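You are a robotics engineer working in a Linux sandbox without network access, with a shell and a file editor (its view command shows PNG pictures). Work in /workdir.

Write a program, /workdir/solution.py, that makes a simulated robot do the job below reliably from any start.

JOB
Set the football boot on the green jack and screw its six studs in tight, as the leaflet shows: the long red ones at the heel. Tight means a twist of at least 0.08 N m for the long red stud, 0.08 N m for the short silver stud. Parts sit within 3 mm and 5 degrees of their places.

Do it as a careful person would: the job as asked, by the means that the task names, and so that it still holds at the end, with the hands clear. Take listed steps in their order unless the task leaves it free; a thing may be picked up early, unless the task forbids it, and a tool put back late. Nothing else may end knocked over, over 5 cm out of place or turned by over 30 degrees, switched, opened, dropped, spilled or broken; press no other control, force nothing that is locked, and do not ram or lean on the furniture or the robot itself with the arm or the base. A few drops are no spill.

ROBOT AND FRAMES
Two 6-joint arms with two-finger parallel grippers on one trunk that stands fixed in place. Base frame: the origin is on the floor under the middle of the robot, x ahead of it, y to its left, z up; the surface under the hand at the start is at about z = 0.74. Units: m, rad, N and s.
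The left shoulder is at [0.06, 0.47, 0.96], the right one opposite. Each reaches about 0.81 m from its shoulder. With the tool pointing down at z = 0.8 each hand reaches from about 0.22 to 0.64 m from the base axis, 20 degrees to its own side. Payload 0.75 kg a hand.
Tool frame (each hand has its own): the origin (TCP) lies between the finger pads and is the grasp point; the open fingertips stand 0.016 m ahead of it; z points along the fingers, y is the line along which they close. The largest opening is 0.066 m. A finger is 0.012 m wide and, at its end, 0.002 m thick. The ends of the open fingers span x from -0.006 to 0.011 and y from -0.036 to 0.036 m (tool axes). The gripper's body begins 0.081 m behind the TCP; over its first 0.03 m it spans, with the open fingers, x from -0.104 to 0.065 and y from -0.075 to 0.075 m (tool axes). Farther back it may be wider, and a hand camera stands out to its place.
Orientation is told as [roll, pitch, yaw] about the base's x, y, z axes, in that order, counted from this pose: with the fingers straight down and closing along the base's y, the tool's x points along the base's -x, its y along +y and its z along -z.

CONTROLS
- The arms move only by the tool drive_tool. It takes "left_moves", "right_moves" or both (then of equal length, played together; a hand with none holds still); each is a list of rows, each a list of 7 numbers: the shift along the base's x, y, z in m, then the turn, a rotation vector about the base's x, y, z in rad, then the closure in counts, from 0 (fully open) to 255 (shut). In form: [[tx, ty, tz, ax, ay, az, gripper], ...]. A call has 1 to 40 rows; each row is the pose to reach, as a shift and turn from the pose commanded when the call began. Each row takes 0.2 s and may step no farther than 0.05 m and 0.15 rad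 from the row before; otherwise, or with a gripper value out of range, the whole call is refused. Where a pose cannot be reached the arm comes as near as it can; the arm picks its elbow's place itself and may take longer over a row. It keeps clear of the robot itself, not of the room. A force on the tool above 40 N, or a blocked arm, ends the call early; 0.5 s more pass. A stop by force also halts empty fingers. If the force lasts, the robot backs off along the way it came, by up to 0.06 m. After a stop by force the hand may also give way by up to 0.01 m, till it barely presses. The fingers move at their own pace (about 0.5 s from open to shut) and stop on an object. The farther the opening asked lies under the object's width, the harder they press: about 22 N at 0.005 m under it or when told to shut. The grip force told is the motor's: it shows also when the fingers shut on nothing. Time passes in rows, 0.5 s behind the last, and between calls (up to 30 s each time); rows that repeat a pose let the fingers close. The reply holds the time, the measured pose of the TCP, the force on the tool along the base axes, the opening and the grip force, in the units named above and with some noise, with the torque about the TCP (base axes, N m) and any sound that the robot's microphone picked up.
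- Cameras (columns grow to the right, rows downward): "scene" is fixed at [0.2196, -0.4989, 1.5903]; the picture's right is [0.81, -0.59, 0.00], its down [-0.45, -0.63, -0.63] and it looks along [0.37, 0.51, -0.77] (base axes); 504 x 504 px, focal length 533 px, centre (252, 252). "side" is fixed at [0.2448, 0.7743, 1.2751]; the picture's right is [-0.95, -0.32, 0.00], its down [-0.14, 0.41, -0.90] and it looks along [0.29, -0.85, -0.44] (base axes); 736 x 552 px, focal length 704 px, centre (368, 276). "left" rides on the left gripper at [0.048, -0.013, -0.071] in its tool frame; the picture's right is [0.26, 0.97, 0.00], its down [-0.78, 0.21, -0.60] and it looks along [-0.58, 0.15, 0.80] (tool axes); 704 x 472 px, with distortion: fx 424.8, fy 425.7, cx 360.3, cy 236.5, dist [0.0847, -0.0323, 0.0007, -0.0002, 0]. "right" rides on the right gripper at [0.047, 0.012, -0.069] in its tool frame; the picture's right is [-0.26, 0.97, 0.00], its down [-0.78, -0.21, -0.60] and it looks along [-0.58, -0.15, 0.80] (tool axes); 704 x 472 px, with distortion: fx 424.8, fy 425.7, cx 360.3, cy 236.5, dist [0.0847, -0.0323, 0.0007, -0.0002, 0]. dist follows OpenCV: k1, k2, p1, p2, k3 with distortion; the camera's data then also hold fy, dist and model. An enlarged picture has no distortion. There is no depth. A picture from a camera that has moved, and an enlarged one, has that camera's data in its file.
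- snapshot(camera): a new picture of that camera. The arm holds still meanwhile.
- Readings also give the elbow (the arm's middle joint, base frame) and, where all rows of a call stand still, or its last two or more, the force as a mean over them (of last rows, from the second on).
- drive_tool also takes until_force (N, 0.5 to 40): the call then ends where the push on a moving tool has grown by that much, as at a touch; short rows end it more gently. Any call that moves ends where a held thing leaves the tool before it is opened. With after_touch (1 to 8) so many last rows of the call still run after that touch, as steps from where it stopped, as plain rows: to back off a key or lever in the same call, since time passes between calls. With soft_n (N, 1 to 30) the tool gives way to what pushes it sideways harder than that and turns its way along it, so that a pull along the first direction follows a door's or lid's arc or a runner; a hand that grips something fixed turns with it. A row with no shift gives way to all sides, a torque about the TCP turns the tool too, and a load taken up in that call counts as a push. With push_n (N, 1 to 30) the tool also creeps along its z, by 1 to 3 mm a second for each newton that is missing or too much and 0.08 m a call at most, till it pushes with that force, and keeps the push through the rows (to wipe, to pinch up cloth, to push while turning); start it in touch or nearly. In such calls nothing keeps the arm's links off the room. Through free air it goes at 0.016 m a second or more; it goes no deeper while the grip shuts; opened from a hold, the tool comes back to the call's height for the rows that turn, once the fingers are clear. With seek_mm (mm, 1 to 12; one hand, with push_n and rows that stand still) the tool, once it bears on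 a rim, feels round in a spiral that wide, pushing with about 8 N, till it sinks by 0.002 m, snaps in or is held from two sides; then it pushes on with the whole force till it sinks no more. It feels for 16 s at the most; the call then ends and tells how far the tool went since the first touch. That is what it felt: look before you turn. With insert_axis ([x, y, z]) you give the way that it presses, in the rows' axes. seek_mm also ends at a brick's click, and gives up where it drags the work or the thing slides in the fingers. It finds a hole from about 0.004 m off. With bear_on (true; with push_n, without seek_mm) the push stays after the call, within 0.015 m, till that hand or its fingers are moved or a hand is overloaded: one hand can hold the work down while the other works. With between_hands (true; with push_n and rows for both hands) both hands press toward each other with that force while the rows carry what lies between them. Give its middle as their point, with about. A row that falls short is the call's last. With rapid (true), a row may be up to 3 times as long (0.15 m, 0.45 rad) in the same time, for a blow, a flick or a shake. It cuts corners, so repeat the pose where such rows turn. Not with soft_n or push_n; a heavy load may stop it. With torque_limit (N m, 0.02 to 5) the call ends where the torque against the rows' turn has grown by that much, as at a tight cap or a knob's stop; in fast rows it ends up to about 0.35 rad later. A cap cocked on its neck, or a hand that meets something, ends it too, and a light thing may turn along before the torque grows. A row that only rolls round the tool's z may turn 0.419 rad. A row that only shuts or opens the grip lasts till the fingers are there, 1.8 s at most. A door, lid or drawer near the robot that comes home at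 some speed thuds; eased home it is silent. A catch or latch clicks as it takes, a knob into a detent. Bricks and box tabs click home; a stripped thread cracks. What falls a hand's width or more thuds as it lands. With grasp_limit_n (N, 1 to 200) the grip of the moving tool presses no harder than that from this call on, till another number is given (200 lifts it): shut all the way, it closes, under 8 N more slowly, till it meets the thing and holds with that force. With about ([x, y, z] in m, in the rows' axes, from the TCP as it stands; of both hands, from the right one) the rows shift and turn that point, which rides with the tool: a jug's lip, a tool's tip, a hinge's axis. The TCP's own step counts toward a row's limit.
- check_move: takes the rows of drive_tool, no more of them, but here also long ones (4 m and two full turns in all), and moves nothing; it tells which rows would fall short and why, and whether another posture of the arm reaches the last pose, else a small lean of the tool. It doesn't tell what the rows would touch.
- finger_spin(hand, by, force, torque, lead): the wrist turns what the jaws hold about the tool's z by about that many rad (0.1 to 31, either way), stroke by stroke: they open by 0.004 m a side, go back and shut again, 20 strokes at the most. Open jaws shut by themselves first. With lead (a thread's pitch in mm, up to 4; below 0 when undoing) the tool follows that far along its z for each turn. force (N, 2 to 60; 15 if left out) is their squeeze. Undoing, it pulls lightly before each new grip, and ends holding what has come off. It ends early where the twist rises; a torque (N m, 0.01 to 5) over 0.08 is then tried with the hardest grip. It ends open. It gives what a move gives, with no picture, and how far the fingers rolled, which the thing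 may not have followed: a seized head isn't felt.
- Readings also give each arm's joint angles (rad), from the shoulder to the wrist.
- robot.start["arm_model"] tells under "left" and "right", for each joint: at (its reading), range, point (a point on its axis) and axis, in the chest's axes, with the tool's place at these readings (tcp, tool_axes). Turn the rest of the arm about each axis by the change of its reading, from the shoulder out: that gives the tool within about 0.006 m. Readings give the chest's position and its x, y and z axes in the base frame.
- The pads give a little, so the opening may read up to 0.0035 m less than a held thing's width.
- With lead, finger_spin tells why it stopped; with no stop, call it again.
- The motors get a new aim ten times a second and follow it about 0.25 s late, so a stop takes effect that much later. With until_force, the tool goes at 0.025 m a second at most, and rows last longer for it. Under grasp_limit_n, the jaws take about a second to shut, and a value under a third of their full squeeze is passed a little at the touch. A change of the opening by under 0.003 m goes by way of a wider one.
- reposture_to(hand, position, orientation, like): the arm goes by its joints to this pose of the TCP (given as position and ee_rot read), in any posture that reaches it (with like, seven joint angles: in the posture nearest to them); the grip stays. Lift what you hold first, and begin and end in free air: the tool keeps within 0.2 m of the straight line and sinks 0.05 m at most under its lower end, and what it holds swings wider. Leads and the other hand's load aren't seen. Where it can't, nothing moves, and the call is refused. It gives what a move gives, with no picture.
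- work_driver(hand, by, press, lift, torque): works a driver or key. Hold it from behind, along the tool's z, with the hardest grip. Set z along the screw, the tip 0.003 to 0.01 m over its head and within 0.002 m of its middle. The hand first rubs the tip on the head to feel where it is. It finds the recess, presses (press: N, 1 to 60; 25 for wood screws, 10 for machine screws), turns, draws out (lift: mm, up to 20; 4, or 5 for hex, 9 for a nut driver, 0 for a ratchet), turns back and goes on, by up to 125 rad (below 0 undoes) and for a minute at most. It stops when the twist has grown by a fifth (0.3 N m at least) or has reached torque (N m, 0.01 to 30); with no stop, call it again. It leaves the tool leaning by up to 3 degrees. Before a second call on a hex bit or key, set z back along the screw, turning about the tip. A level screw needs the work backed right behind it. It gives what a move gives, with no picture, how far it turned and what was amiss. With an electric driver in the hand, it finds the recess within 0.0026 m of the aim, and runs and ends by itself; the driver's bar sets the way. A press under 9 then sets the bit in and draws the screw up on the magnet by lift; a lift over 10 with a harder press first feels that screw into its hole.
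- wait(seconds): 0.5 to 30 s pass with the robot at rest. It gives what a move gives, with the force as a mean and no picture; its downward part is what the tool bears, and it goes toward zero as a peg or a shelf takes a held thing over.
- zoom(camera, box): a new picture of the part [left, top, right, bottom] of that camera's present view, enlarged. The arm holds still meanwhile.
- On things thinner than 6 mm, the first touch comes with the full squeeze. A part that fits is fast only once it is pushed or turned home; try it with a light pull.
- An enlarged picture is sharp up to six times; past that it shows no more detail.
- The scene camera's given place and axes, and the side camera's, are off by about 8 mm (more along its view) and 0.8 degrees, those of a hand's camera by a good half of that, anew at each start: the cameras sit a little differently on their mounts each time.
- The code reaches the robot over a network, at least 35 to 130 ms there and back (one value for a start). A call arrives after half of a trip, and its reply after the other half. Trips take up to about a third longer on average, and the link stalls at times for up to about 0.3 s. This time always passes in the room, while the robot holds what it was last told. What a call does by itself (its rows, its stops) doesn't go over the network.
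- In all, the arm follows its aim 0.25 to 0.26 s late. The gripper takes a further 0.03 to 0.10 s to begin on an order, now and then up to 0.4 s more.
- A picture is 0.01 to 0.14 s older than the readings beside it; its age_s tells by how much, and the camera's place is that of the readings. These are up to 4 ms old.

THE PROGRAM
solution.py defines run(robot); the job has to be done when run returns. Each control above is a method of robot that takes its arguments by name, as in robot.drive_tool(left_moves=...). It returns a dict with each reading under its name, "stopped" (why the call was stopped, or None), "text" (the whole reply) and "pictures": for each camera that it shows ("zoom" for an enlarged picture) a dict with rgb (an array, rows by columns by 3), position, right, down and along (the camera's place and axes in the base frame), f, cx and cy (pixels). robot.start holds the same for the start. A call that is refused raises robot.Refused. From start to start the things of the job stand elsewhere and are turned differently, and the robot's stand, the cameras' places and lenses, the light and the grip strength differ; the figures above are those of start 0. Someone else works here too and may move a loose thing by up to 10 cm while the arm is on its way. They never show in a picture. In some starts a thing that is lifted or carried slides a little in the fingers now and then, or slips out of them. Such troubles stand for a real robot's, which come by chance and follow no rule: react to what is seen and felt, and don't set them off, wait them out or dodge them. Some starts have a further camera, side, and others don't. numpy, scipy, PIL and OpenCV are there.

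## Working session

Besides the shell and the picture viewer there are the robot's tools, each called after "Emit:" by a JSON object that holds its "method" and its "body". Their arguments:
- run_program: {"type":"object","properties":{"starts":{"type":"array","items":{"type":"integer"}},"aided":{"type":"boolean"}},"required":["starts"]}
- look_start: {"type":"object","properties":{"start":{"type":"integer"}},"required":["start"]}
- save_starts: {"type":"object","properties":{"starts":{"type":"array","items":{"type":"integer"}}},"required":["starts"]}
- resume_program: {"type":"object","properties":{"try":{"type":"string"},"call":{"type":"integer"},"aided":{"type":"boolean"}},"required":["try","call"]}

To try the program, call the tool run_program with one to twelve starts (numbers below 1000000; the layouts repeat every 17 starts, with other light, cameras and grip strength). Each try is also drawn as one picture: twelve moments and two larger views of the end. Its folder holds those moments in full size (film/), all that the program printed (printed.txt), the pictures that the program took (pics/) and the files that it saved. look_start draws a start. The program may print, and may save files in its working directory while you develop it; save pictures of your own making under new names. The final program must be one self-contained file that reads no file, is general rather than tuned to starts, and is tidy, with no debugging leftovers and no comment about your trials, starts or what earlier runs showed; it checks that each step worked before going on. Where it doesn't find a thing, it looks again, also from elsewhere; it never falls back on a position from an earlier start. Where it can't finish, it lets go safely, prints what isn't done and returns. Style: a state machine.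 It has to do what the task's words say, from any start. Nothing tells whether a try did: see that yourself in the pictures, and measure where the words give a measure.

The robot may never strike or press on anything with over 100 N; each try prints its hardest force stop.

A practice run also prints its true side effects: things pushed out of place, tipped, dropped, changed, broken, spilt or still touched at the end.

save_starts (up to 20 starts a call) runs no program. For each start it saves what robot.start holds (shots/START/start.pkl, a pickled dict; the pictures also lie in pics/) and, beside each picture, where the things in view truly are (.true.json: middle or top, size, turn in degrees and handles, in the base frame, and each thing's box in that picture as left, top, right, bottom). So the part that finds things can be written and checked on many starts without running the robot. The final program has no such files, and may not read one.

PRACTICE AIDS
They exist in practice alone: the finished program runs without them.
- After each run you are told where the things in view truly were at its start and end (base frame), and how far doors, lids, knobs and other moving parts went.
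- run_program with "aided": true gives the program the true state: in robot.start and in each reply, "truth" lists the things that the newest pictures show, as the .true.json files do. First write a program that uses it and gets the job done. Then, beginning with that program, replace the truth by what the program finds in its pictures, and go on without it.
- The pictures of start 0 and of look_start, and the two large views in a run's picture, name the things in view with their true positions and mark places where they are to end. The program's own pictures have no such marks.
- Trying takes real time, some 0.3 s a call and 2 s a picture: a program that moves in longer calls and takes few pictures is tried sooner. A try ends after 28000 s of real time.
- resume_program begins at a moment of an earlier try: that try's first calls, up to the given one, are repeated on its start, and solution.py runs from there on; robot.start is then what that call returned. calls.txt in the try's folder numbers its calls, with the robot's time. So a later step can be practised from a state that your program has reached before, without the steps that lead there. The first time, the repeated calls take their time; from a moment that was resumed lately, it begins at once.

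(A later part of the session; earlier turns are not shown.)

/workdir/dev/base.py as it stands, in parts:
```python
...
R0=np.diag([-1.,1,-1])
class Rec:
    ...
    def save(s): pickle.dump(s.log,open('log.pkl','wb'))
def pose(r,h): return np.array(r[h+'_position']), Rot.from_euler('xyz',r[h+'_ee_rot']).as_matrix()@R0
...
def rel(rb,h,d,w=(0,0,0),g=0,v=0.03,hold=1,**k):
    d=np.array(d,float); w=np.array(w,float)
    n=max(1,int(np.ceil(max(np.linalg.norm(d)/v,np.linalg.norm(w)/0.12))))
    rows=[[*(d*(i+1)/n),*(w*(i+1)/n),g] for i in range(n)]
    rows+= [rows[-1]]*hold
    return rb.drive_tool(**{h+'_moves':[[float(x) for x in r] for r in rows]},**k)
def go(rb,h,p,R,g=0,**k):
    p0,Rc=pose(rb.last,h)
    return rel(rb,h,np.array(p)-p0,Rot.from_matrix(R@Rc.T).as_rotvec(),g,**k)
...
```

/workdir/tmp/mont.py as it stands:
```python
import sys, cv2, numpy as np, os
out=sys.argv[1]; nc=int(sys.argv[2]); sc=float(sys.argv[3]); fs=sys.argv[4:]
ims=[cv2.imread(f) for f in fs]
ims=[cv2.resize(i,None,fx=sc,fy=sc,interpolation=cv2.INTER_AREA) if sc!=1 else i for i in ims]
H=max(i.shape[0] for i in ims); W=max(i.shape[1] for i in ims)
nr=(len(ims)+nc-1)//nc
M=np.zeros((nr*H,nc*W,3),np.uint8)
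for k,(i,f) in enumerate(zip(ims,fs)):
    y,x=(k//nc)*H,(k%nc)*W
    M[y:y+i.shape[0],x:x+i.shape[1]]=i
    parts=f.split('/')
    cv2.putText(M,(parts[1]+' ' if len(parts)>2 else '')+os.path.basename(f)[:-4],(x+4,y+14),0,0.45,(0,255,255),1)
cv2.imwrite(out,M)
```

```bash
cd /workdir; ls runs runs/004*/ runs/004*/pics | grep -v json | tr '\n' ' '; cat runs/004*/printed.txt | cut -c1-250
```

```text
runs: 002_start1 003_start1 004_start0  runs/004_start0/: calls.txt film film.png log.pkl pics printed.txt solution.py  runs/004_start0/pics: 000_left.png 000_right.png 000_scene.png 000_side.png 003_left.png 004_right.png 006_left.png 007_right.png 010_left.png 011_right.png 013_left.png 014_right.png 016_left.png 019_left.png 021_left.png 023_left.png 026_left.png 028_left.png 031_left.png 033_left.png 036_left.png 038_left.png 040_left.png 041_scene.png 042_side.png 044_right.png 047_right.png 049_right.png 052_right.png 054_right.png 056_right.png 059_right.png time: 1.1
left_position: [0.3439, 0.0764, 1.0034]
left_ee_rot: [0.01, 0.012, -0.007]
left_ft_force: [-1.3, 1.9, -2.2]
left_mean force: [-1.47, 1.85, -1.26]
left_moment: [-0.1, -0.14, -0.01]
left_finger_gap: 0.066
left_grasp_force: 0.0
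left_joint angles: [0.944, 0.468, 0.0, 1.094, 0.003, 1.595, 0.937]
left_elbow: [0.1701, 0.3169, 1.2009]
right_position: [0.3505, -0.2252, 1.026]
right_ee_rot: [-0.007, 0.012, 0.003]
right_ft_force: [-0.5, 0.5, 0.7]
right_mean force: [-0.06, -0.16, 0.1]
right_moment: [-0.04, -0.1, -0.02]
right_finger_gap: 0.066
right_grasp_force: 0.1
right_joint angles: [0.698, 0.082, 0.0, 1.583, 0.003, 1.491, 0.695]
right_elbow: [0.124, -0.4159, 1.2538]
left joints allow a turn about the tool's z of: [3.84, -2.094]
chest position: [-0.0001, 0.0002, 0.9602]
chest axes: [[1.0, 0.0, 0.0], [0.0, 1.0, 0.0], [0.0, 0.0, 1.0]]
['stopped', 'text', 'time', 'left_position', 'left_ee_rot', 'left_ft_force', 'left_mean force', 'left_moment', 'left_finger_gap', 'left_grasp_force', 'left_joint angles', 'left_elbow', 'right_position', 'right_ee_rot', 'right_ft_force', 'right_mean f
 2.3 [0.3437, 0.0763, 1.0035] [0.01, 0.012, -0.007] F [-1.5, 1.4, -1.1] M [-0.07, -0.1, -0.01] 0.0329 0.1 [0.944, 0.468, 0.0, 1.094, 0.005, 1.595, 0.937] None
 3.8 [0.3441, 0.0768, 1.0027] [0.014, 0.011, -0.007] F [-1.2, 2.5, -1.6] M [-0.24, -0.05, -0.02] 0.017 0.1 [0.944, 0.468, 0.0, 1.098, 0.002, 1.593, 0.937] None
 5.2 [0.3444, 0.0764, 1.0027] [0.012, 0.009, -0.007] F [2.7, -3.9, 2.9] M [0.15, 0.07, -0.02] 0.0 17.4 [0.944, 0.468, 0.0, 1.098, 0.002, 1.592, 0.937] None
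 7.0 [0.3443, 0.0762, 1.0027] [0.01, 0.01, -0.007] F [4.6, -6.5, 2.7] M [0.13, 0.08, 0.03] 0.066 0.0 [0.944, 0.468, 0.0, 1.098, 0.002, 1.59, 0.937] None
taken ['stopped', 'text', 'taken', 'truth', 'pictures']
[0.448 0.247 1.   ] [0. 0. 0.]
 9.4 [0.4471, 0.2475, 0.9982] [0.002, 0.018, 0.002] F [6.9, -5.2, 0.8] M [0.07, 0.17, 0.02] 0.066 0.0 [0.518, 0.321, 0.0, 1.342, 0.007, 1.496, 0.52] None
[0.508 0.277 1.02 ] [0.    0.436 0.   ]
 11.0 [0.5115, 0.2666, 1.0203] [-0.042, 0.288, 0.005] F [-26.2, 8.0, -18.2] M [-1.64, -3.93, 0.66] 0.066 0.1 [0.365, 0.798, 0.0, 0.489, 0.166, 2.105, 0.443] None
[0.568 0.357 0.98 ] [ 0.     0.    -1.047]
 13.9 [0.5559, 0.362, 0.969] [-0.003, 0.084, -1.051] F [14.1, -3.6, 1.1] M [0.06, 0.16, 0.04] 0.066 0.1 [0.237, 0.604, 0.0, 0.984, -0.059, 1.614, -0.815] None
[0.568 0.277 1.02 ] [ 0.     0.524 -1.047]
 15.1 [0.561, 0.3212, 1.0017] [0.021, 0.257, -1.054] F [-6.4, 2.2, -1.1] M [-0.15, -0.32, -0.07] 0.066 0.1 [0.356, 0.934, 0.0, 0.283, -0.209, 2.101, -0.791] None
[0.568 0.277 0.92 ] [ 0.     0.    -0.995]
 16.9 [0.5684, 0.2814, 0.9071] [-0.02, 0.031, -0.998] F [15.0, -5.9, 0.8] M [0.1, 0.09, -0.04] 0.066 0.2 [0.356, 0.766, 0.0, 0.897, -0.003, 1.515, -0.642] None
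[0.518 0.197 0.98 ] [0.    0.    1.047]
 21.4 [0.5158, 0.1976, 0.9937] [0.042, -0.033, 1.049] F [-12.8, 7.0, -3.9] M [-0.12, -0.11, -0.03] 0.066 0.1 [0.55, 0.724, 0.0, 0.686, -0.031, 1.775, 1.593] None
[ 0.42 -0.02  0.93] [0. 0. 0.]
 23.6 [0.4505, 0.0528, 0.9461] [0.026, 0.003, 0.358] F [-4.7, 5.0, 0.0] M [-0.11, -0.11, 0.03] 0.066 0.1 [0.82, 1.026, 0.0, 0.271, -0.007, 1.871, 1.176] None
[0.5  0.   0.95] [0.    0.436 0.   ]
 24.6 [0.4513, 0.0516, 0.9456] [0.019, 0.005, 0.349] F [1.9, -1.7, -0.2] M [0.13, 0.1, 0.04] 0.066 0.0 [0.82, 1.049, 0.0, 0.227, -0.003, 1.887, 1.168] None
[0.5  0.15 0.97] [ 0.     0.    -1.396]
 28.7 [0.5001, 0.1511, 0.959] [-0.051, 0.031, -1.393] F [-0.8, 1.0, -4.4] M [-0.03, -0.22, 0.01] 0.066 0.0 [0.621, 0.803, 0.0, 0.66, 0.014, 1.738, -0.77] None
[0.5  0.05 0.95] [ 0.     0.349 -1.571]
 29.7 [0.4992, 0.1294, 0.9723] [-0.021, 0.06, -1.427] F [-4.3, 4.8, -1.1] M [-0.12, -0.03, -0.02] 0.066 0.1 [0.668, 0.976, 0.0, 0.279, -0.028, 1.944, -0.768] None
[0.35 0.3  1.05] [0. 0. 0.]
 33.1 [0.3525, 0.2983, 1.0512] [0.026, 0.012, -0.01] F [7.4, -5.1, 2.4] M [-0.01, -0.11, -0.04] 0.066 0.1 [0.539, -0.051, 0.0, 1.662, -0.016, 1.557, 0.529] None
[ 0.42 -0.02  0.93] [0. 0. 0.]
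 36.1 [0.4175, -0.0214, 0.9232] [-0.016, 0.004, 0.002] F [-7.3, -8.2, -2.2] M [0.01, 0.01, -0.01] 0.066 0.0 [0.901, 0.951, 0.0, 0.494, -0.005, 1.71, 0.897] None
[ 0.5  -0.2   0.95] [0.    0.    1.396]
 39.5 [0.5033, -0.1993, 0.941] [0.052, 0.005, 1.391] F [8.4, 5.6, -1.3] M [0.07, -0.19, -0.01] 0.066 0.1 [0.538, 0.651, 0.0, 0.995, 0.03, 1.541, -0.857] None
[ 0.45 -0.15  1.  ] [0.    0.262 0.349]
 42.5 [0.4807, -0.1262, 1.0014] [0.028, 0.077, 0.347] F [-1.2, -1.2, -5.0] M [1.43, -1.63, -0.07] 0.066 0.1 [0.667, 0.956, 0.0, 0.218, 0.056, 2.032, 0.344] stopped in row 10 (right hand): the arm was blocked; the commanded pose is now the measured on
[ 0.496 -0.306  0.9  ] [0. 0. 0.]
 44.9 [0.4893, -0.3101, 0.9022] [-0.007, 0.019, 0.009] F [9.8, 2.8, -0.7] M [0.02, 0.17, -0.02] 0.066 0.1 [0.356, 0.438, 0.0, 1.489, 0.002, 1.236, 0.347] None
[ 0.546 -0.306  0.82 ] [0. 0. 0.]
 46.7 [0.5419, -0.3063, 0.8288] [0.003, -0.007, 0.0] F [-7.4, -2.1, 1.1] M [-0.1, 0.16, -0.02] 0.066 0.0 [0.326, 0.682, 0.0, 1.323, 0.002, 1.129, 0.325] None
[ 0.556 -0.326  0.82 ] [0.    0.    1.047]
 49.4 [0.5568, -0.3267, 0.8211] [0.021, -0.012, 1.044] F [-10.3, -2.6, 1.0] M [-0.02, -0.2, 0.0] 0.066 0.0 [0.272, 0.731, 0.0, 1.262, 0.024, 1.154, -0.782] None
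[ 0.556 -0.286  0.85 ] [ 0.     0.436 -0.524]
 53.2 [0.5567, -0.2849, 0.8456] [-0.028, 0.433, -0.522] F [5.4, 2.4, 0.3] M [-0.07, 0.1, 0.04] 0.066 0.2 [0.253, 1.072, 0.0, 0.579, 0.288, 1.819, 0.794] None
 56.5 [0.4995, -0.1235, 0.9137] [0.042, 0.121, 0.665] F [11.8, 9.2, 0.8] M [-0.06, 0.05, 0.0] 0.066 0.0 [0.653, 1.03, 0.0, 0.38, 0.042, 1.854, 0.0] stopped in row 13 (right hand): the force on the tool passed its limit at 40 N (the readings are from 
0 1 57.4 [0.4949, -0.1273, 0.9073] [0.042, 0.162, 0.665] F [-0.6, -0.2, -4.3] M [-0.11, 0.1, -0.03] 0.066 0.0 [0.653, 1.049, 0.0, 0.368, 0.042, 1.888, 0.002] stopped in row 2 (right hand): the force on the tool passed its limit at 40 N (the readings 
0 1 58.4 [0.4963, -0.1264, 0.9103] [0.042, 0.152, 0.665] F [8.7, 6.2, -1.2] M [-0.13, 0.17, 0.02] 0.066 0.1 [0.653, 1.047, 0.0, 0.358, 0.042, 1.888, 0.002] None
0 1 59.8 [0.4906, -0.1307, 0.8983] [0.042, 0.201, 0.664] F [11.3, 8.4, -0.5] M [-0.08, 0.14, 0.0] 0.066 0.0 [0.653, 1.058, 0.0, 0.384, 0.042, 1.902, 0.002] stopped in row 2 (right hand): the force on the tool passed its limit at 40 N (the readings ar
0 1 60.9 [0.4909, -0.1306, 0.9111] [0.042, 0.183, 0.665] F [-23.0, -16.5, -5.0] M [0.16, -0.13, -0.01] 0.066 0.1 [0.653, 1.038, 0.0, 0.375, 0.042, 1.913, 0.0] None
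0 1 61.9 [0.4878, -0.1334, 0.8946] [0.042, 0.225, 0.665] F [12.3, 8.6, -1.1] M [-0.03, 0.15, -0.01] 0.066 0.0 [0.653, 1.063, 0.0, 0.391, 0.042, 1.915, 0.002] stopped in row 2 (right hand): the force on the tool passed its limit at 40 N (the readings 
0 1 62.9 [0.4899, -0.1313, 0.9122] [0.04, 0.189, 0.665] F [-8.9, -7.8, -1.6] M [0.14, -0.15, -0.03] 0.066 0.1 [0.653, 1.035, 0.0, 0.38, 0.04, 1.915, 0.002] None
0 1 64.1 [0.4894, -0.1318, 0.9045] [0.04, 0.204, 0.665] F [6.6, 3.5, -0.3] M [-0.1, 0.19, 0.01] 0.066 0.0 [0.653, 1.058, 0.0, 0.367, 0.04, 1.923, 0.002] None
0 1 65.4 [0.4844, -0.1364, 0.8971] [0.04, 0.248, 0.665] F [-9.3, -7.4, -4.5] M [-0.07, 0.15, 0.02] 0.066 0.1 [0.653, 1.072, 0.0, 0.368, 0.04, 1.951, 0.0] stopped in row 2 (right hand): the force on the tool passed its limit at 40 N (the readings are 
0 -1 66.4 [0.4867, -0.1348, 0.8975] [0.04, 0.232, 0.665] F [12.2, 9.2, -1.1] M [-0.06, 0.19, 0.0] 0.066 0.1 [0.653, 1.065, 0.0, 0.379, 0.04, 1.932, 0.002] None
0 -1 67.4 [0.4859, -0.1353, 0.8989] [0.04, 0.229, 0.661] F [12.3, 10.0, 0.4] M [-0.08, 0.19, -0.03] 0.066 0.0 [0.653, 1.038, 0.0, 0.424, 0.04, 1.908, 0.002] None
0 -1 68.4 [0.4849, -0.1359, 0.8977] [0.04, 0.232, 0.661] F [14.6, 10.2, -0.7] M [-0.07, 0.16, 0.03] 0.066 0.0 [0.653, 1.033, 0.0, 0.438, 0.04, 1.902, 0.003] None
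0 -1 69.5 [0.4837, -0.1361, 0.8974] [0.04, 0.232, 0.661] F [14.4, 10.7, 0.0] M [-0.07, 0.17, -0.01] 0.066 0.0 [0.653, 1.018, 0.0, 0.471, 0.04, 1.887, 0.003] None
0 -1 70.5 [0.4828, -0.1363, 0.897] [0.04, 0.232, 0.661] F [15.9, 11.2, -0.2] M [-0.05, 0.16, -0.02] 0.066 0.0 [0.654, 1.007, 0.0, 0.492, 0.04, 1.876, 0.003] None
0 -1 71.6 [0.4816, -0.1352, 0.8977] [0.04, 0.232, 0.665] F [14.3, 11.2, 0.8] M [-0.09, 0.18, 0.0] 0.066 0.1 [0.656, 1.005, 0.0, 0.494, 0.04, 1.876, 0.003] None
0 -1 72.8 [0.4805, -0.136, 0.8971] [0.04, 0.232, 0.663] F [5.6, 4.3, -1.6] M [0.08, -0.04, 0.06] 0.066 0.0 [0.658, 0.99, 0.0, 0.525, 0.04, 1.859, 0.003] None
0 -1 73.8 [0.4801, -0.1355, 0.8979] [0.04, 0.232, 0.665] F [16.4, 11.7, -0.4] M [-0.13, 0.14, -0.02] 0.066 0.1 [0.658, 0.99, 0.0, 0.524, 0.04, 1.861, 0.003] None
1 1 74.9 [0.4797, -0.1353, 0.8981] [0.04, 0.232, 0.665] F [8.9, 5.6, -1.1] M [-0.01, 0.07, 0.0] 0.066 0.0 [0.658, 0.986, 0.0, 0.529, 0.04, 1.859, 0.003] None
1 1 75.9 [0.4791, -0.1336, 0.8997] [0.04, 0.227, 0.667] F [-3.3, -2.0, -3.4] M [0.15, -0.15, 0.01] 0.066 0.0 [0.661, 0.984, 0.0, 0.529, 0.04, 1.857, 0.005] None
1 1 76.9 [0.4796, -0.1328, 0.9067] [0.038, 0.216, 0.667] F [-7.7, -5.7, -2.7] M [0.14, -0.13, 0.03] 0.066 0.0 [0.661, 0.979, 0.0, 0.511, 0.04, 1.868, 0.007] None
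1 1 77.9 [0.48, -0.1312, 0.9112] [0.038, 0.206, 0.667] F [-10.1, -8.4, -1.6] M [0.1, -0.19, -0.01] 0.066 0.0 [0.665, 0.976, 0.0, 0.503, 0.04, 1.871, 0.009] None
1 1 79.0 [0.4807, -0.1307, 0.9117] [0.038, 0.204, 0.667] F [-11.3, -8.4, -2.3] M [0.07, -0.15, -0.01] 0.066 0.0 [0.665, 0.983, 0.0, 0.487, 0.04, 1.878, 0.009] None
1 1 80.0 [0.4805, -0.1299, 0.9121] [0.038, 0.204, 0.665] F [-10.5, -9.4, -1.9] M [0.12, -0.15, -0.02] 0.066 0.1 [0.667, 0.986, 0.0, 0.478, 0.04, 1.883, 0.012] None
1 1 81.0 [0.4805, -0.1298, 0.9121] [0.038, 0.204, 0.667] F [-11.0, -7.8, -1.8] M [0.11, -0.19, 0.03] 0.066 0.0 [0.667, 0.988, 0.0, 0.476, 0.04, 1.883, 0.012] None
1 1 82.1 [0.4808, -0.1282, 0.9111] [0.037, 0.204, 0.665] F [-10.7, -9.1, -1.6] M [0.07, -0.16, -0.01] 0.066 0.1 [0.668, 1.004, 0.0, 0.449, 0.04, 1.895, 0.014] None
1 -1 83.1 [0.4809, -0.1284, 0.9117] [0.037, 0.206, 0.665] F [-5.7, -5.0, -0.2] M [-0.01, -0.06, 0.04] 0.066 0.1 [0.668, 1.005, 0.0, 0.443, 0.04, 1.901, 0.014] None
1 -1 84.1 [0.4807, -0.1284, 0.9134] [0.037, 0.206, 0.665] F [-11.4, -8.9, -1.2] M [0.11, -0.18, 0.0] 0.066 0.1 [0.668, 1.002, 0.0, 0.443, 0.04, 1.901, 0.014] None
1 -1 85.2 [0.4802, -0.1288, 0.908] [0.037, 0.215, 0.665] F [7.5, 4.9, 0.6] M [-0.16, 0.09, 0.02] 0.066 0.0 [0.668, 1.009, 0.0, 0.449, 0.04, 1.899, 0.014] None
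1 -1 86.2 [0.4783, -0.1303, 0.8984] [0.037, 0.234, 0.665] F [9.4, 7.3, -1.4] M [-0.07, 0.06, -0.01] 0.066 0.1 [0.668, 1.014, 0.0, 0.473, 0.04, 1.887, 0.016] None
1 -1 87.2 [0.4778, -0.1306, 0.8982] [0.038, 0.233, 0.665] F [14.5, 12.5, -0.7] M [-0.14, 0.12, 0.01] 0.066 0.2 [0.668, 1.004, 0.0, 0.496, 0.04, 1.876, 0.014] None
1 -1 88.2 [0.4779, -0.1316, 0.8981] [0.038, 0.233, 0.665] F [15.0, 11.5, 0.0] M [-0.08, 0.16, -0.02] 0.066 0.1 [0.667, 0.997, 0.0, 0.51, 0.04, 1.869, 0.012] None
1 -1 89.2 [0.4779, -0.1319, 0.898] [0.038, 0.233, 0.665] F [10.1, 8.1, -0.9] M [0.05, 0.02, -0.01] 0.066 0.0 [0.667, 0.995, 0.0, 0.513, 0.04, 1.868, 0.01] None
1 -1 90.3 [0.4779, -0.1332, 0.8989] [0.038, 0.233, 0.665] F [15.0, 12.9, -0.5] M [-0.12, 0.19, -0.01] 0.066 0.1 [0.663, 0.99, 0.0, 0.522, 0.04, 1.864, 0.009] None
2 1 91.3 [0.4773, -0.1338, 0.8988] [0.038, 0.233, 0.665] F [15.2, 12.1, 0.4] M [-0.07, 0.19, -0.01] 0.066 0.0 [0.663, 0.981, 0.0, 0.539, 0.04, 1.855, 0.009] None
2 1 92.3 [0.4773, -0.1339, 0.8991] [0.038, 0.233, 0.665] F [6.9, 5.2, -1.9] M [0.11, -0.06, 0.0] 0.066 0.1 [0.663, 0.979, 0.0, 0.541, 0.04, 1.855, 0.009] None
2 1 93.4 [0.477, -0.1342, 0.9001] [0.038, 0.234, 0.665] F [0.4, 0.1, -3.5] M [0.18, -0.11, -0.05] 0.066 0.0 [0.663, 0.977, 0.0, 0.543, 0.04, 1.857, 0.009] None
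2 1 94.4 [0.4779, -0.1336, 0.9057] [0.039, 0.223, 0.665] F [-3.7, -2.3, -2.8] M [0.14, -0.12, 0.01] 0.066 0.0 [0.663, 0.972, 0.0, 0.529, 0.04, 1.864, 0.009] None
2 1 95.4 [0.4784, -0.1332, 0.9113] [0.039, 0.216, 0.667] F [-6.5, -5.7, -2.7] M [0.14, -0.17, -0.01] 0.066 0.1 [0.663, 0.969, 0.0, 0.517, 0.04, 1.873, 0.009] None
2 1 96.4 [0.4784, -0.1332, 0.9115] [0.039, 0.216, 0.667] F [-6.1, -4.7, -1.6] M [0.12, -0.12, 0.01] 0.066 0.1 [0.663, 0.969, 0.0, 0.517, 0.04, 1.873, 0.009] None
2 1 97.5 [0.478, -0.1336, 0.9118] [0.039, 0.218, 0.667] F [-7.2, -5.4, -2.2] M [0.09, -0.16, 0.0] 0.066 0.0 [0.663, 0.969, 0.0, 0.517, 0.04, 1.876, 0.009] None
2 1 98.5 [0.4791, -0.1328, 0.9177] [0.038, 0.208, 0.667] F [-1.6, -1.9, -1.1] M [-0.01, 0.0, 0.0] 0.066 0.1 [0.663, 0.967, 0.0, 0.501, 0.04, 1.883, 0.009] None
2 -1 99.5 [0.4789, -0.133, 0.9161] [0.038, 0.21, 0.667] F [5.5, 4.7, 3.1] M [-0.09, 0.13, -0.02] 0.066 0.1 [0.663, 0.969, 0.0, 0.501, 0.04, 1.883, 0.009] None
2 -1 100.5 [0.4781, -0.1338, 0.9097] [0.038, 0.22, 0.665] F [-5.7, -3.6, -2.1] M [0.11, -0.17, -0.04] 0.066 0.0 [0.663, 0.97, 0.0, 0.522, 0.04, 1.871, 0.009] None
2 -1 101.6 [0.4789, -0.1335, 0.9129] [0.038, 0.213, 0.665] F [-8.8, -6.5, -2.4] M [0.11, -0.12, 0.03] 0.066 0.1 [0.663, 0.967, 0.0, 0.513, 0.04, 1.874, 0.009] None
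2 -1 102.6 [0.4789, -0.1332, 0.9116] [0.038, 0.215, 0.665] F [8.4, 6.1, 1.9] M [-0.06, 0.15, -0.02] 0.066 0.0 [0.663, 0.97, 0.0, 0.511, 0.04, 1.874, 0.009] None
2 -1 103.6 [0.479, -0.1332, 0.9115] [0.038, 0.215, 0.665] F [6.8, 5.7, 1.9] M [-0.06, 0.16, -0.05] 0.066 0.0 [0.663, 0.97, 0.0, 0.511, 0.04, 1.874, 0.009] None
2 -1 104.6 [0.4791, -0.1333, 0.9095] [0.038, 0.217, 0.665] F [7.9, 6.7, 1.5] M [-0.09, 0.15, 0.0] 0.066 0.1 [0.663, 0.972, 0.0, 0.517, 0.04, 1.869, 0.009] None
2 -1 105.6 [0.4775, -0.1344, 0.8985] [0.038, 0.232, 0.665] F [15.2, 12.6, 0.1] M [-0.09, 0.17, 0.0] 0.066 0.2 [0.663, 0.979, 0.0, 0.543, 0.04, 1.854, 0.009] None
2 -1 106.7 [0.4781, -0.1341, 0.9019] [0.038, 0.227, 0.667] F [-1.6, 0.2, -2.3] M [0.04, -0.01, -0.01] 0.066 0.0 [0.661, 0.974, 0.0, 0.539, 0.04, 1.855, 0.007] None
```

```bash
cd /workdir; python3 tmp/mont.py tmp/a.png 4 0.55 runs/004_start0/pics/0{03,06,10,16,19,21,23,26,28,31,33,36,38,44,47,49,52,54,56,59}_*.png; python3 -c "
import pickle, numpy as np
np.set_printoptions(precision=4,suppress=True)
for s in (0,1,2):
  d=pickle.load(open(f'shots/{s}/start.pkl','rb'))
  for h in ('left','right'):
    m=d['arm_model'][h]; P=np.array(m['point']+[m['tcp']]); print(np.linalg.norm(np.diff(P,axis=0),axis=1), m['at'])
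    u=P[3]-P[1]; f=P[5]-P[3]; print('  elbow angle',np.arccos(u@f/np.linalg.norm(u)/np.linalg.norm(f)), 'upper from vertical',np.arccos(u[2]/np.linalg.norm(u)))
L=pickle.load(open('runs/004_start0/log.pkl','rb'))
seen=set()
for n,k,r in L:
    for l in r['text'].split('\n'):
        key=l.split(':')[0][:40]
        if key not in seen:
            seen.add(key)
            if not key.startswith(('left_','right_','chest','time')): print(l)
"

```

```text
[0.048  0.     0.3058 0.2    0.1    0.1048 0.095 ] [0.94492, 0.46792, 0.0, 1.09502, 0.00192, 1.59488, 0.93759]
  elbow angle 0.8990125700712998 upper from vertical 0.6637847195025068
[0.0481 0.     0.3059 0.2001 0.1    0.1047 0.095 ] [0.69813, 0.08273, 0.0, 1.58284, 0.00192, 1.49086, 0.69394]
  elbow angle 1.3870448388709191 upper from vertical 0.2785495995110962
[0.048  0.     0.3059 0.2    0.1    0.1047 0.095 ] [1.06151, 0.31765, 0.0, 1.12853, 0.00262, 1.71252, 1.05592]
  elbow angle 0.9328304490940921 upper from vertical 0.5136360980062472
[0.0481 0.     0.3058 0.2    0.1    0.1047 0.095 ] [0.86464, 0.03787, 0.0, 1.34931, -0.00122, 1.76645, 0.86167]
  elbow angle 1.1532607912396877 upper from vertical 0.23382958633177955
[0.048  0.     0.3059 0.1999 0.1001 0.1047 0.095 ] [0.98367, 0.65869, 0.0, 0.77231, 0.00035, 1.72875, 0.97738]
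  elbow angle 0.5763663064344005 upper from vertical 0.854640097139753
[0.048  0.     0.3059 0.2    0.1    0.1047 0.095 ] [0.36198, 0.14259, 0.0, 1.49994, 0.00122, 1.5132, 0.35797]
  elbow angle 1.3042687544615688 upper from vertical 0.3385797966030157
left joints allow a turn about the tool's z of: [3.84, -2.094]
right joints allow a turn about the tool's z of: [2.269, -3.665]
taken
left hand out of reach, approached as far as the arm can: row 4 (row 4: joint 5 at its end (1 is at the shoulder); short by 0.011 m and 0.07 rad)
stops so far: 1
stopped in row 10 (right hand): the arm was blocked; the commanded pose is now the measured one
right hand out of reach, approached as far as the arm can: row 12 (row 12: the arm is stretched; short by 0.019 m and 0.105 rad)
stopped in row 13 (right hand): the force on the tool passed its limit at 40 N (the readings are from after the stop); the commanded pose is now the measured one
stopped in row 2 (right hand): the force on the tool passed its limit at 40 N (the readings are from after the stop); the commanded pose is now the measured one
```

View /workdir/tmp/a.png

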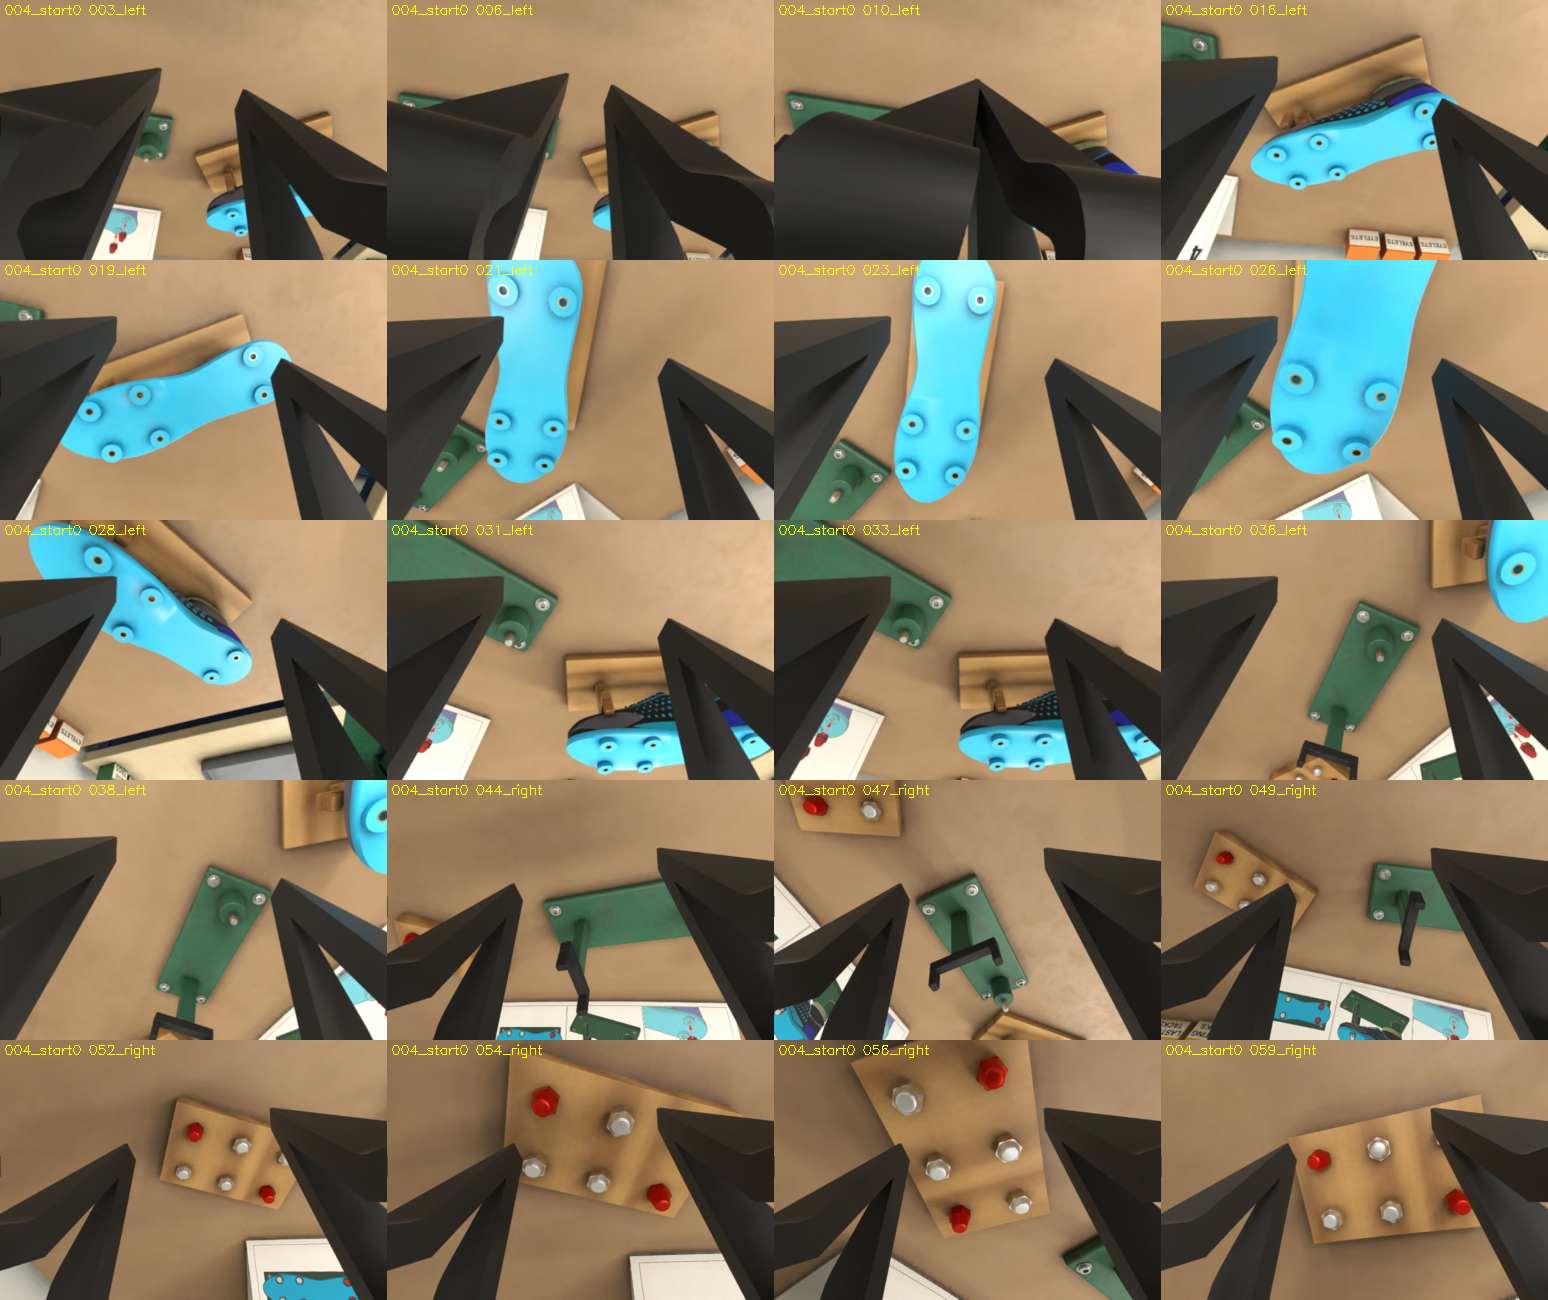

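```bash
cd /workdir; cat > tmp/ortho.py <<'EOF'
import pickle, numpy as np, cv2
def proj(p,X):
    d=X-p['position']; z=d@p['along']
    return np.stack([p['cx']+p['f']*(d@p['right'])/z,p['cy']+p['f']*(d@p['down'])/z],-1)
ims=[]
for s in range(17):
    d=pickle.load(open(f'shots/{s}/start.pkl','rb'))
    row=[]
    xs=np.arange(0.8,0.3,-0.002); ys=np.arange(0.3,-0.3,-0.002)
    X=np.stack([*np.meshgrid(xs,ys,indexing='ij'),np.full((len(xs),len(ys)),0.752)],-1)
    for c in ('scene','side'):
        p=d['pictures'][c]
        uv=proj(p,X).astype(np.float32)-0.5
        o=cv2.remap(p['rgb'],uv[...,0],uv[...,1],cv2.INTER_LINEAR)
        for sy in (0.47,-0.47):
            r=np.hypot(X[...,0]-0.06,X[...,1]-sy); o[abs(r-0.59)<0.001]=(255,255,0)
        for x in (0.4,0.5,0.6,0.7): o[abs(X[...,0]-x)<0.001]//=2
        for y in (-.2,-.1,0,.1,.2): o[abs(X[...,1]-y)<0.001]//=2
        cv2.putText(o,str(s),(5,20),0,0.7,(255,0,0),2)
        row.append(o)
    ims.append(np.hstack(row))
ims.append(ims[0]*0)
cv2.imwrite('tmp/a.png',np.vstack([np.hstack(ims[i*3:i*3+3]) for i in range(6)])[...,::-1])
EOF
python3 tmp/ortho.py
```

```text
(no output)
```

View /workdir/tmp/a.png

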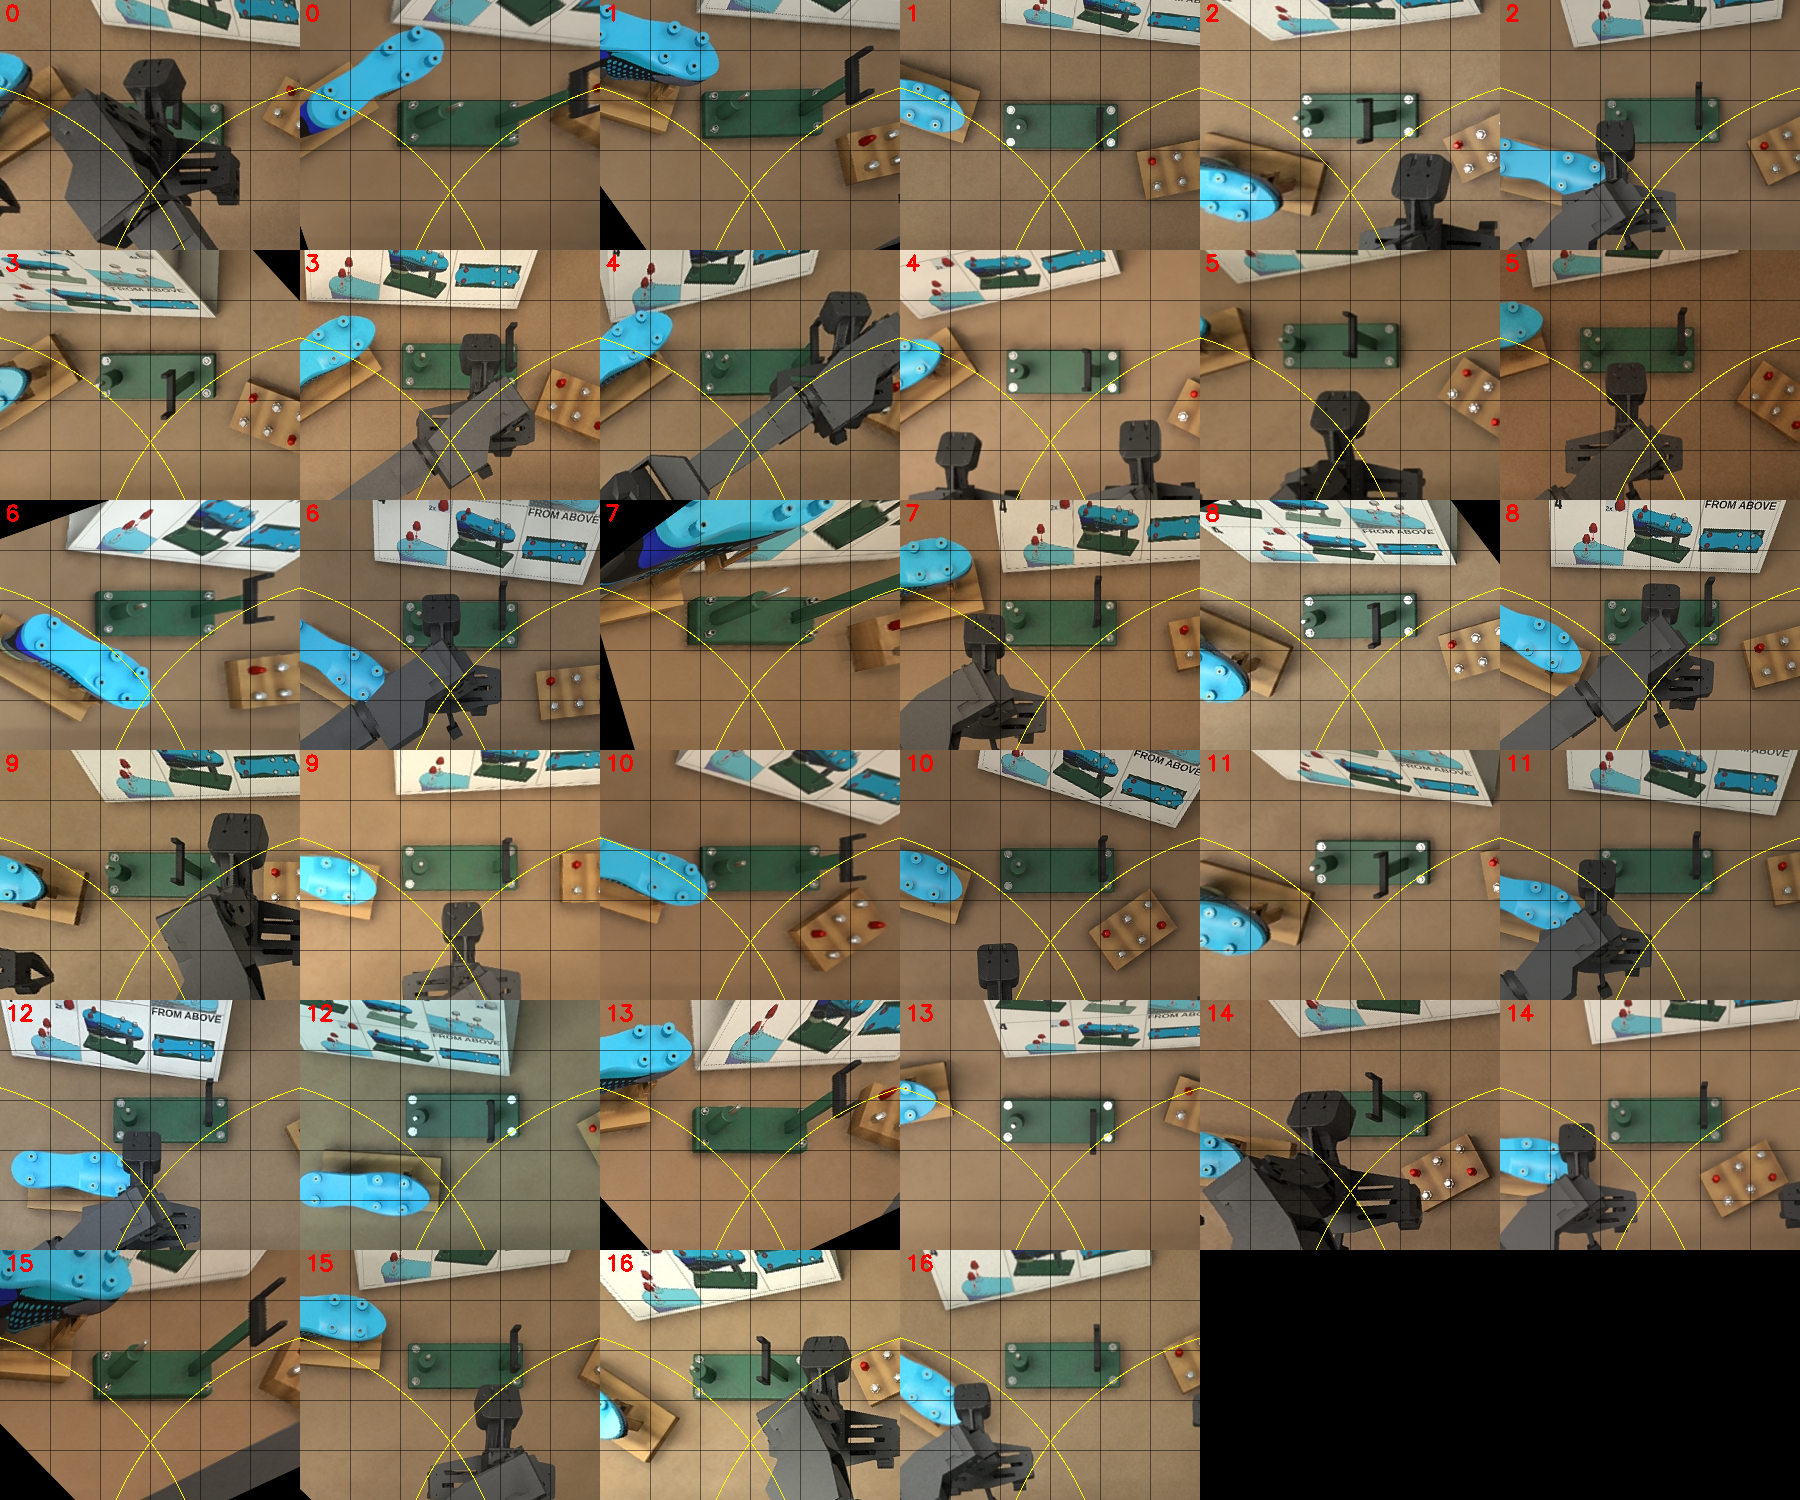

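```bash
cd /workdir; cat > dev/kin.py <<'EOF'
JI=[0,1,3,4,5,6]
class Kin:
    def __init__(s,start,h):
        m=start['arm_model'][h]; c=np.array(start['chest position'])
        s.at=np.array(m['at'])[JI]; s.pt=np.array(m['point'])[JI]+c; a=np.array(m['axis'])[JI]; s.ax=a/np.linalg.norm(a,axis=1)[:,None]
        s.rng=np.array(m['range'])[JI]; s.tcp=np.array(m['tcp'])+c
        s.R=Rot.from_matrix(np.array(m['tool_axes']).T).as_matrix()
    def fk(s,q,jac=False):
        R=np.eye(3); t=np.zeros(3); P=[];A=[]
        Rs=Rot.from_rotvec(s.ax*(np.array(q)-s.at)[:,None]).as_matrix()
        for i in range(6):
            P.append(R@s.pt[i]+t); A.append(R@s.ax[i])
            t=t+R@(s.pt[i]-Rs[i]@s.pt[i]); R=R@Rs[i]
        p=R@s.tcp+t
        if jac:
            A=np.array(A); return p,R@s.R,np.vstack([np.cross(A,p-np.array(P)).T,A.T])
        return p,R@s.R
    def ik(s,p,R,q):
        q=np.array(q,float)
        for _ in range(60):
            p0,Rc,J=s.fk(q,True); e=np.r_[p-p0,Rot.from_matrix(R@Rc.T).as_rotvec()]
            if np.abs(e).max()<1e-6: break
            d=np.linalg.solve(J.T@J+1e-6*np.eye(6),J.T@e); q+=d*min(1,0.3/np.abs(d).max())
        return q
def jq(r,h): return np.array(r[h+'_joint angles'])[JI]
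def lean(az,tilt,roll=0):
    return Rot.from_euler('ZYZ',[az,-tilt,roll],degrees=True).as_matrix()@R0
EOF
cat dev/base.py dev/kin.py > solution.py; cat >> solution.py <<'EOF'
def run(robot):
    rb=Rec(robot)
    try:
        h='right'
        r=go(rb,h,[0.50,-0.03,0.95],lean(45,45))
        for i in range(6): rb.wait(seconds=0.5)
        for i in range(4): rb.wait(seconds=3)
        for ax in range(3):
            for sg in (1,-1):
                for i in range(14):
                    d=np.zeros(3); d[ax]=0.0015*sg
                    r=rel(rb,h,d)
        for i in range(4): rb.wait(seconds=3)
        for sg in (1,-1,-1,1):
            for i in range(3):
                r=rel(rb,h,[0,0,0],[0,0,sg*0.17])
    finally:
        rb.save()
EOF
cat > tmp/an1.py <<'EOF'
import sys
exec(open('dev/base.py').read()); exec(open('dev/kin.py').read())
np.set_printoptions(precision=1,suppress=True,linewidth=200,floatmode='fixed',sign=' ')
L=pickle.load(open(sys.argv[1]+'/log.pkl','rb')); h='right'
K=Kin(L[0][2],h); pc,Rc=pose(L[0][2],h)
print(K.fk(jq(L[0][2],h))[0]*1000-pc*1000, Rot.from_matrix(K.fk(jq(L[0][2],h))[1]@Rc.T).as_rotvec()*1000)
f=lambda v,w=5,p=0:' '.join(f'{x:{w}.{p}f}' for x in v)
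for n,k,r in L[1:]:
    if n=='drive_tool':
        row=np.array(k[h+'_moves'][-1]); pc=pc+row[:3]; Rc=Rot.from_rotvec(row[3:6]).as_matrix()@Rc
    if h+'_position' not in r: continue
    q=jq(r,h); qc=K.ik(pc,Rc,q); p,R,J=K.fk(q,True)
    tau=J.T@np.r_[r.get(h+'_mean force',r[h+'_ft_force']),r[h+'_moment']]
    print(n[0],f"{r['time']:5.1f}",f(pc*1000,6,1),'|',f((pose(r,h)[0]-pc)*1000,4,1),'|',f(q*1000,4),'|',f((qc-q)*1000,3),'|',f(tau,4,1))
EOF
```

```text
(no output)
```

Emit:
{"method": "run_program", "body": {"starts": [0], "aided": true}}

```text
start 0: the program ran to its end; ended at 140 s after 111 calls; force stops 0; side effects: none; picture: runs/005_start0/film.png
truly, at the start (base frame, m): football boot middle [0.568, 0.277, 0.816], turned -147.0 degrees; long red stud middle [0.53, -0.338, 0.767], turned -119.0 degrees; long red stud middle [0.622, -0.274, 0.767], turned -119.0 degrees; short silver stud middle [0.579, -0.25, 0.764], turned -119.0 degrees; short silver stud middle [0.554, -0.294, 0.764], turned -119.0 degrees; short silver stud middle [0.598, -0.318, 0.764], turned -119.0 degrees; short silver stud middle [0.574, -0.362, 0.764], turned -119.0 degrees; stud block middle [0.576, -0.306, 0.75], turned -119.0 degrees; carrying board middle [0.568, 0.277, 0.787], turned -147.0 degrees
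truly, at the end (base frame, m): football boot middle [0.568, 0.277, 0.816], turned -147.0 degrees; long red stud middle [0.53, -0.338, 0.767], turned -119.0 degrees; long red stud middle [0.622, -0.274, 0.767], turned -119.0 degrees; short silver stud middle [0.579, -0.25, 0.764], turned -119.0 degrees; short silver stud middle [0.554, -0.294, 0.764], turned -119.0 degrees; short silver stud middle [0.598, -0.318, 0.764], turned -119.0 degrees; short silver stud middle [0.574, -0.362, 0.764], turned -119.0 degrees; stud block middle [0.576, -0.306, 0.75], turned -119.0 degrees; leaflet middle [0.839, -0.111, 0.873], turned -97.0 degrees; carrying board middle [0.568, 0.277, 0.787], turned -147.0 degrees
```

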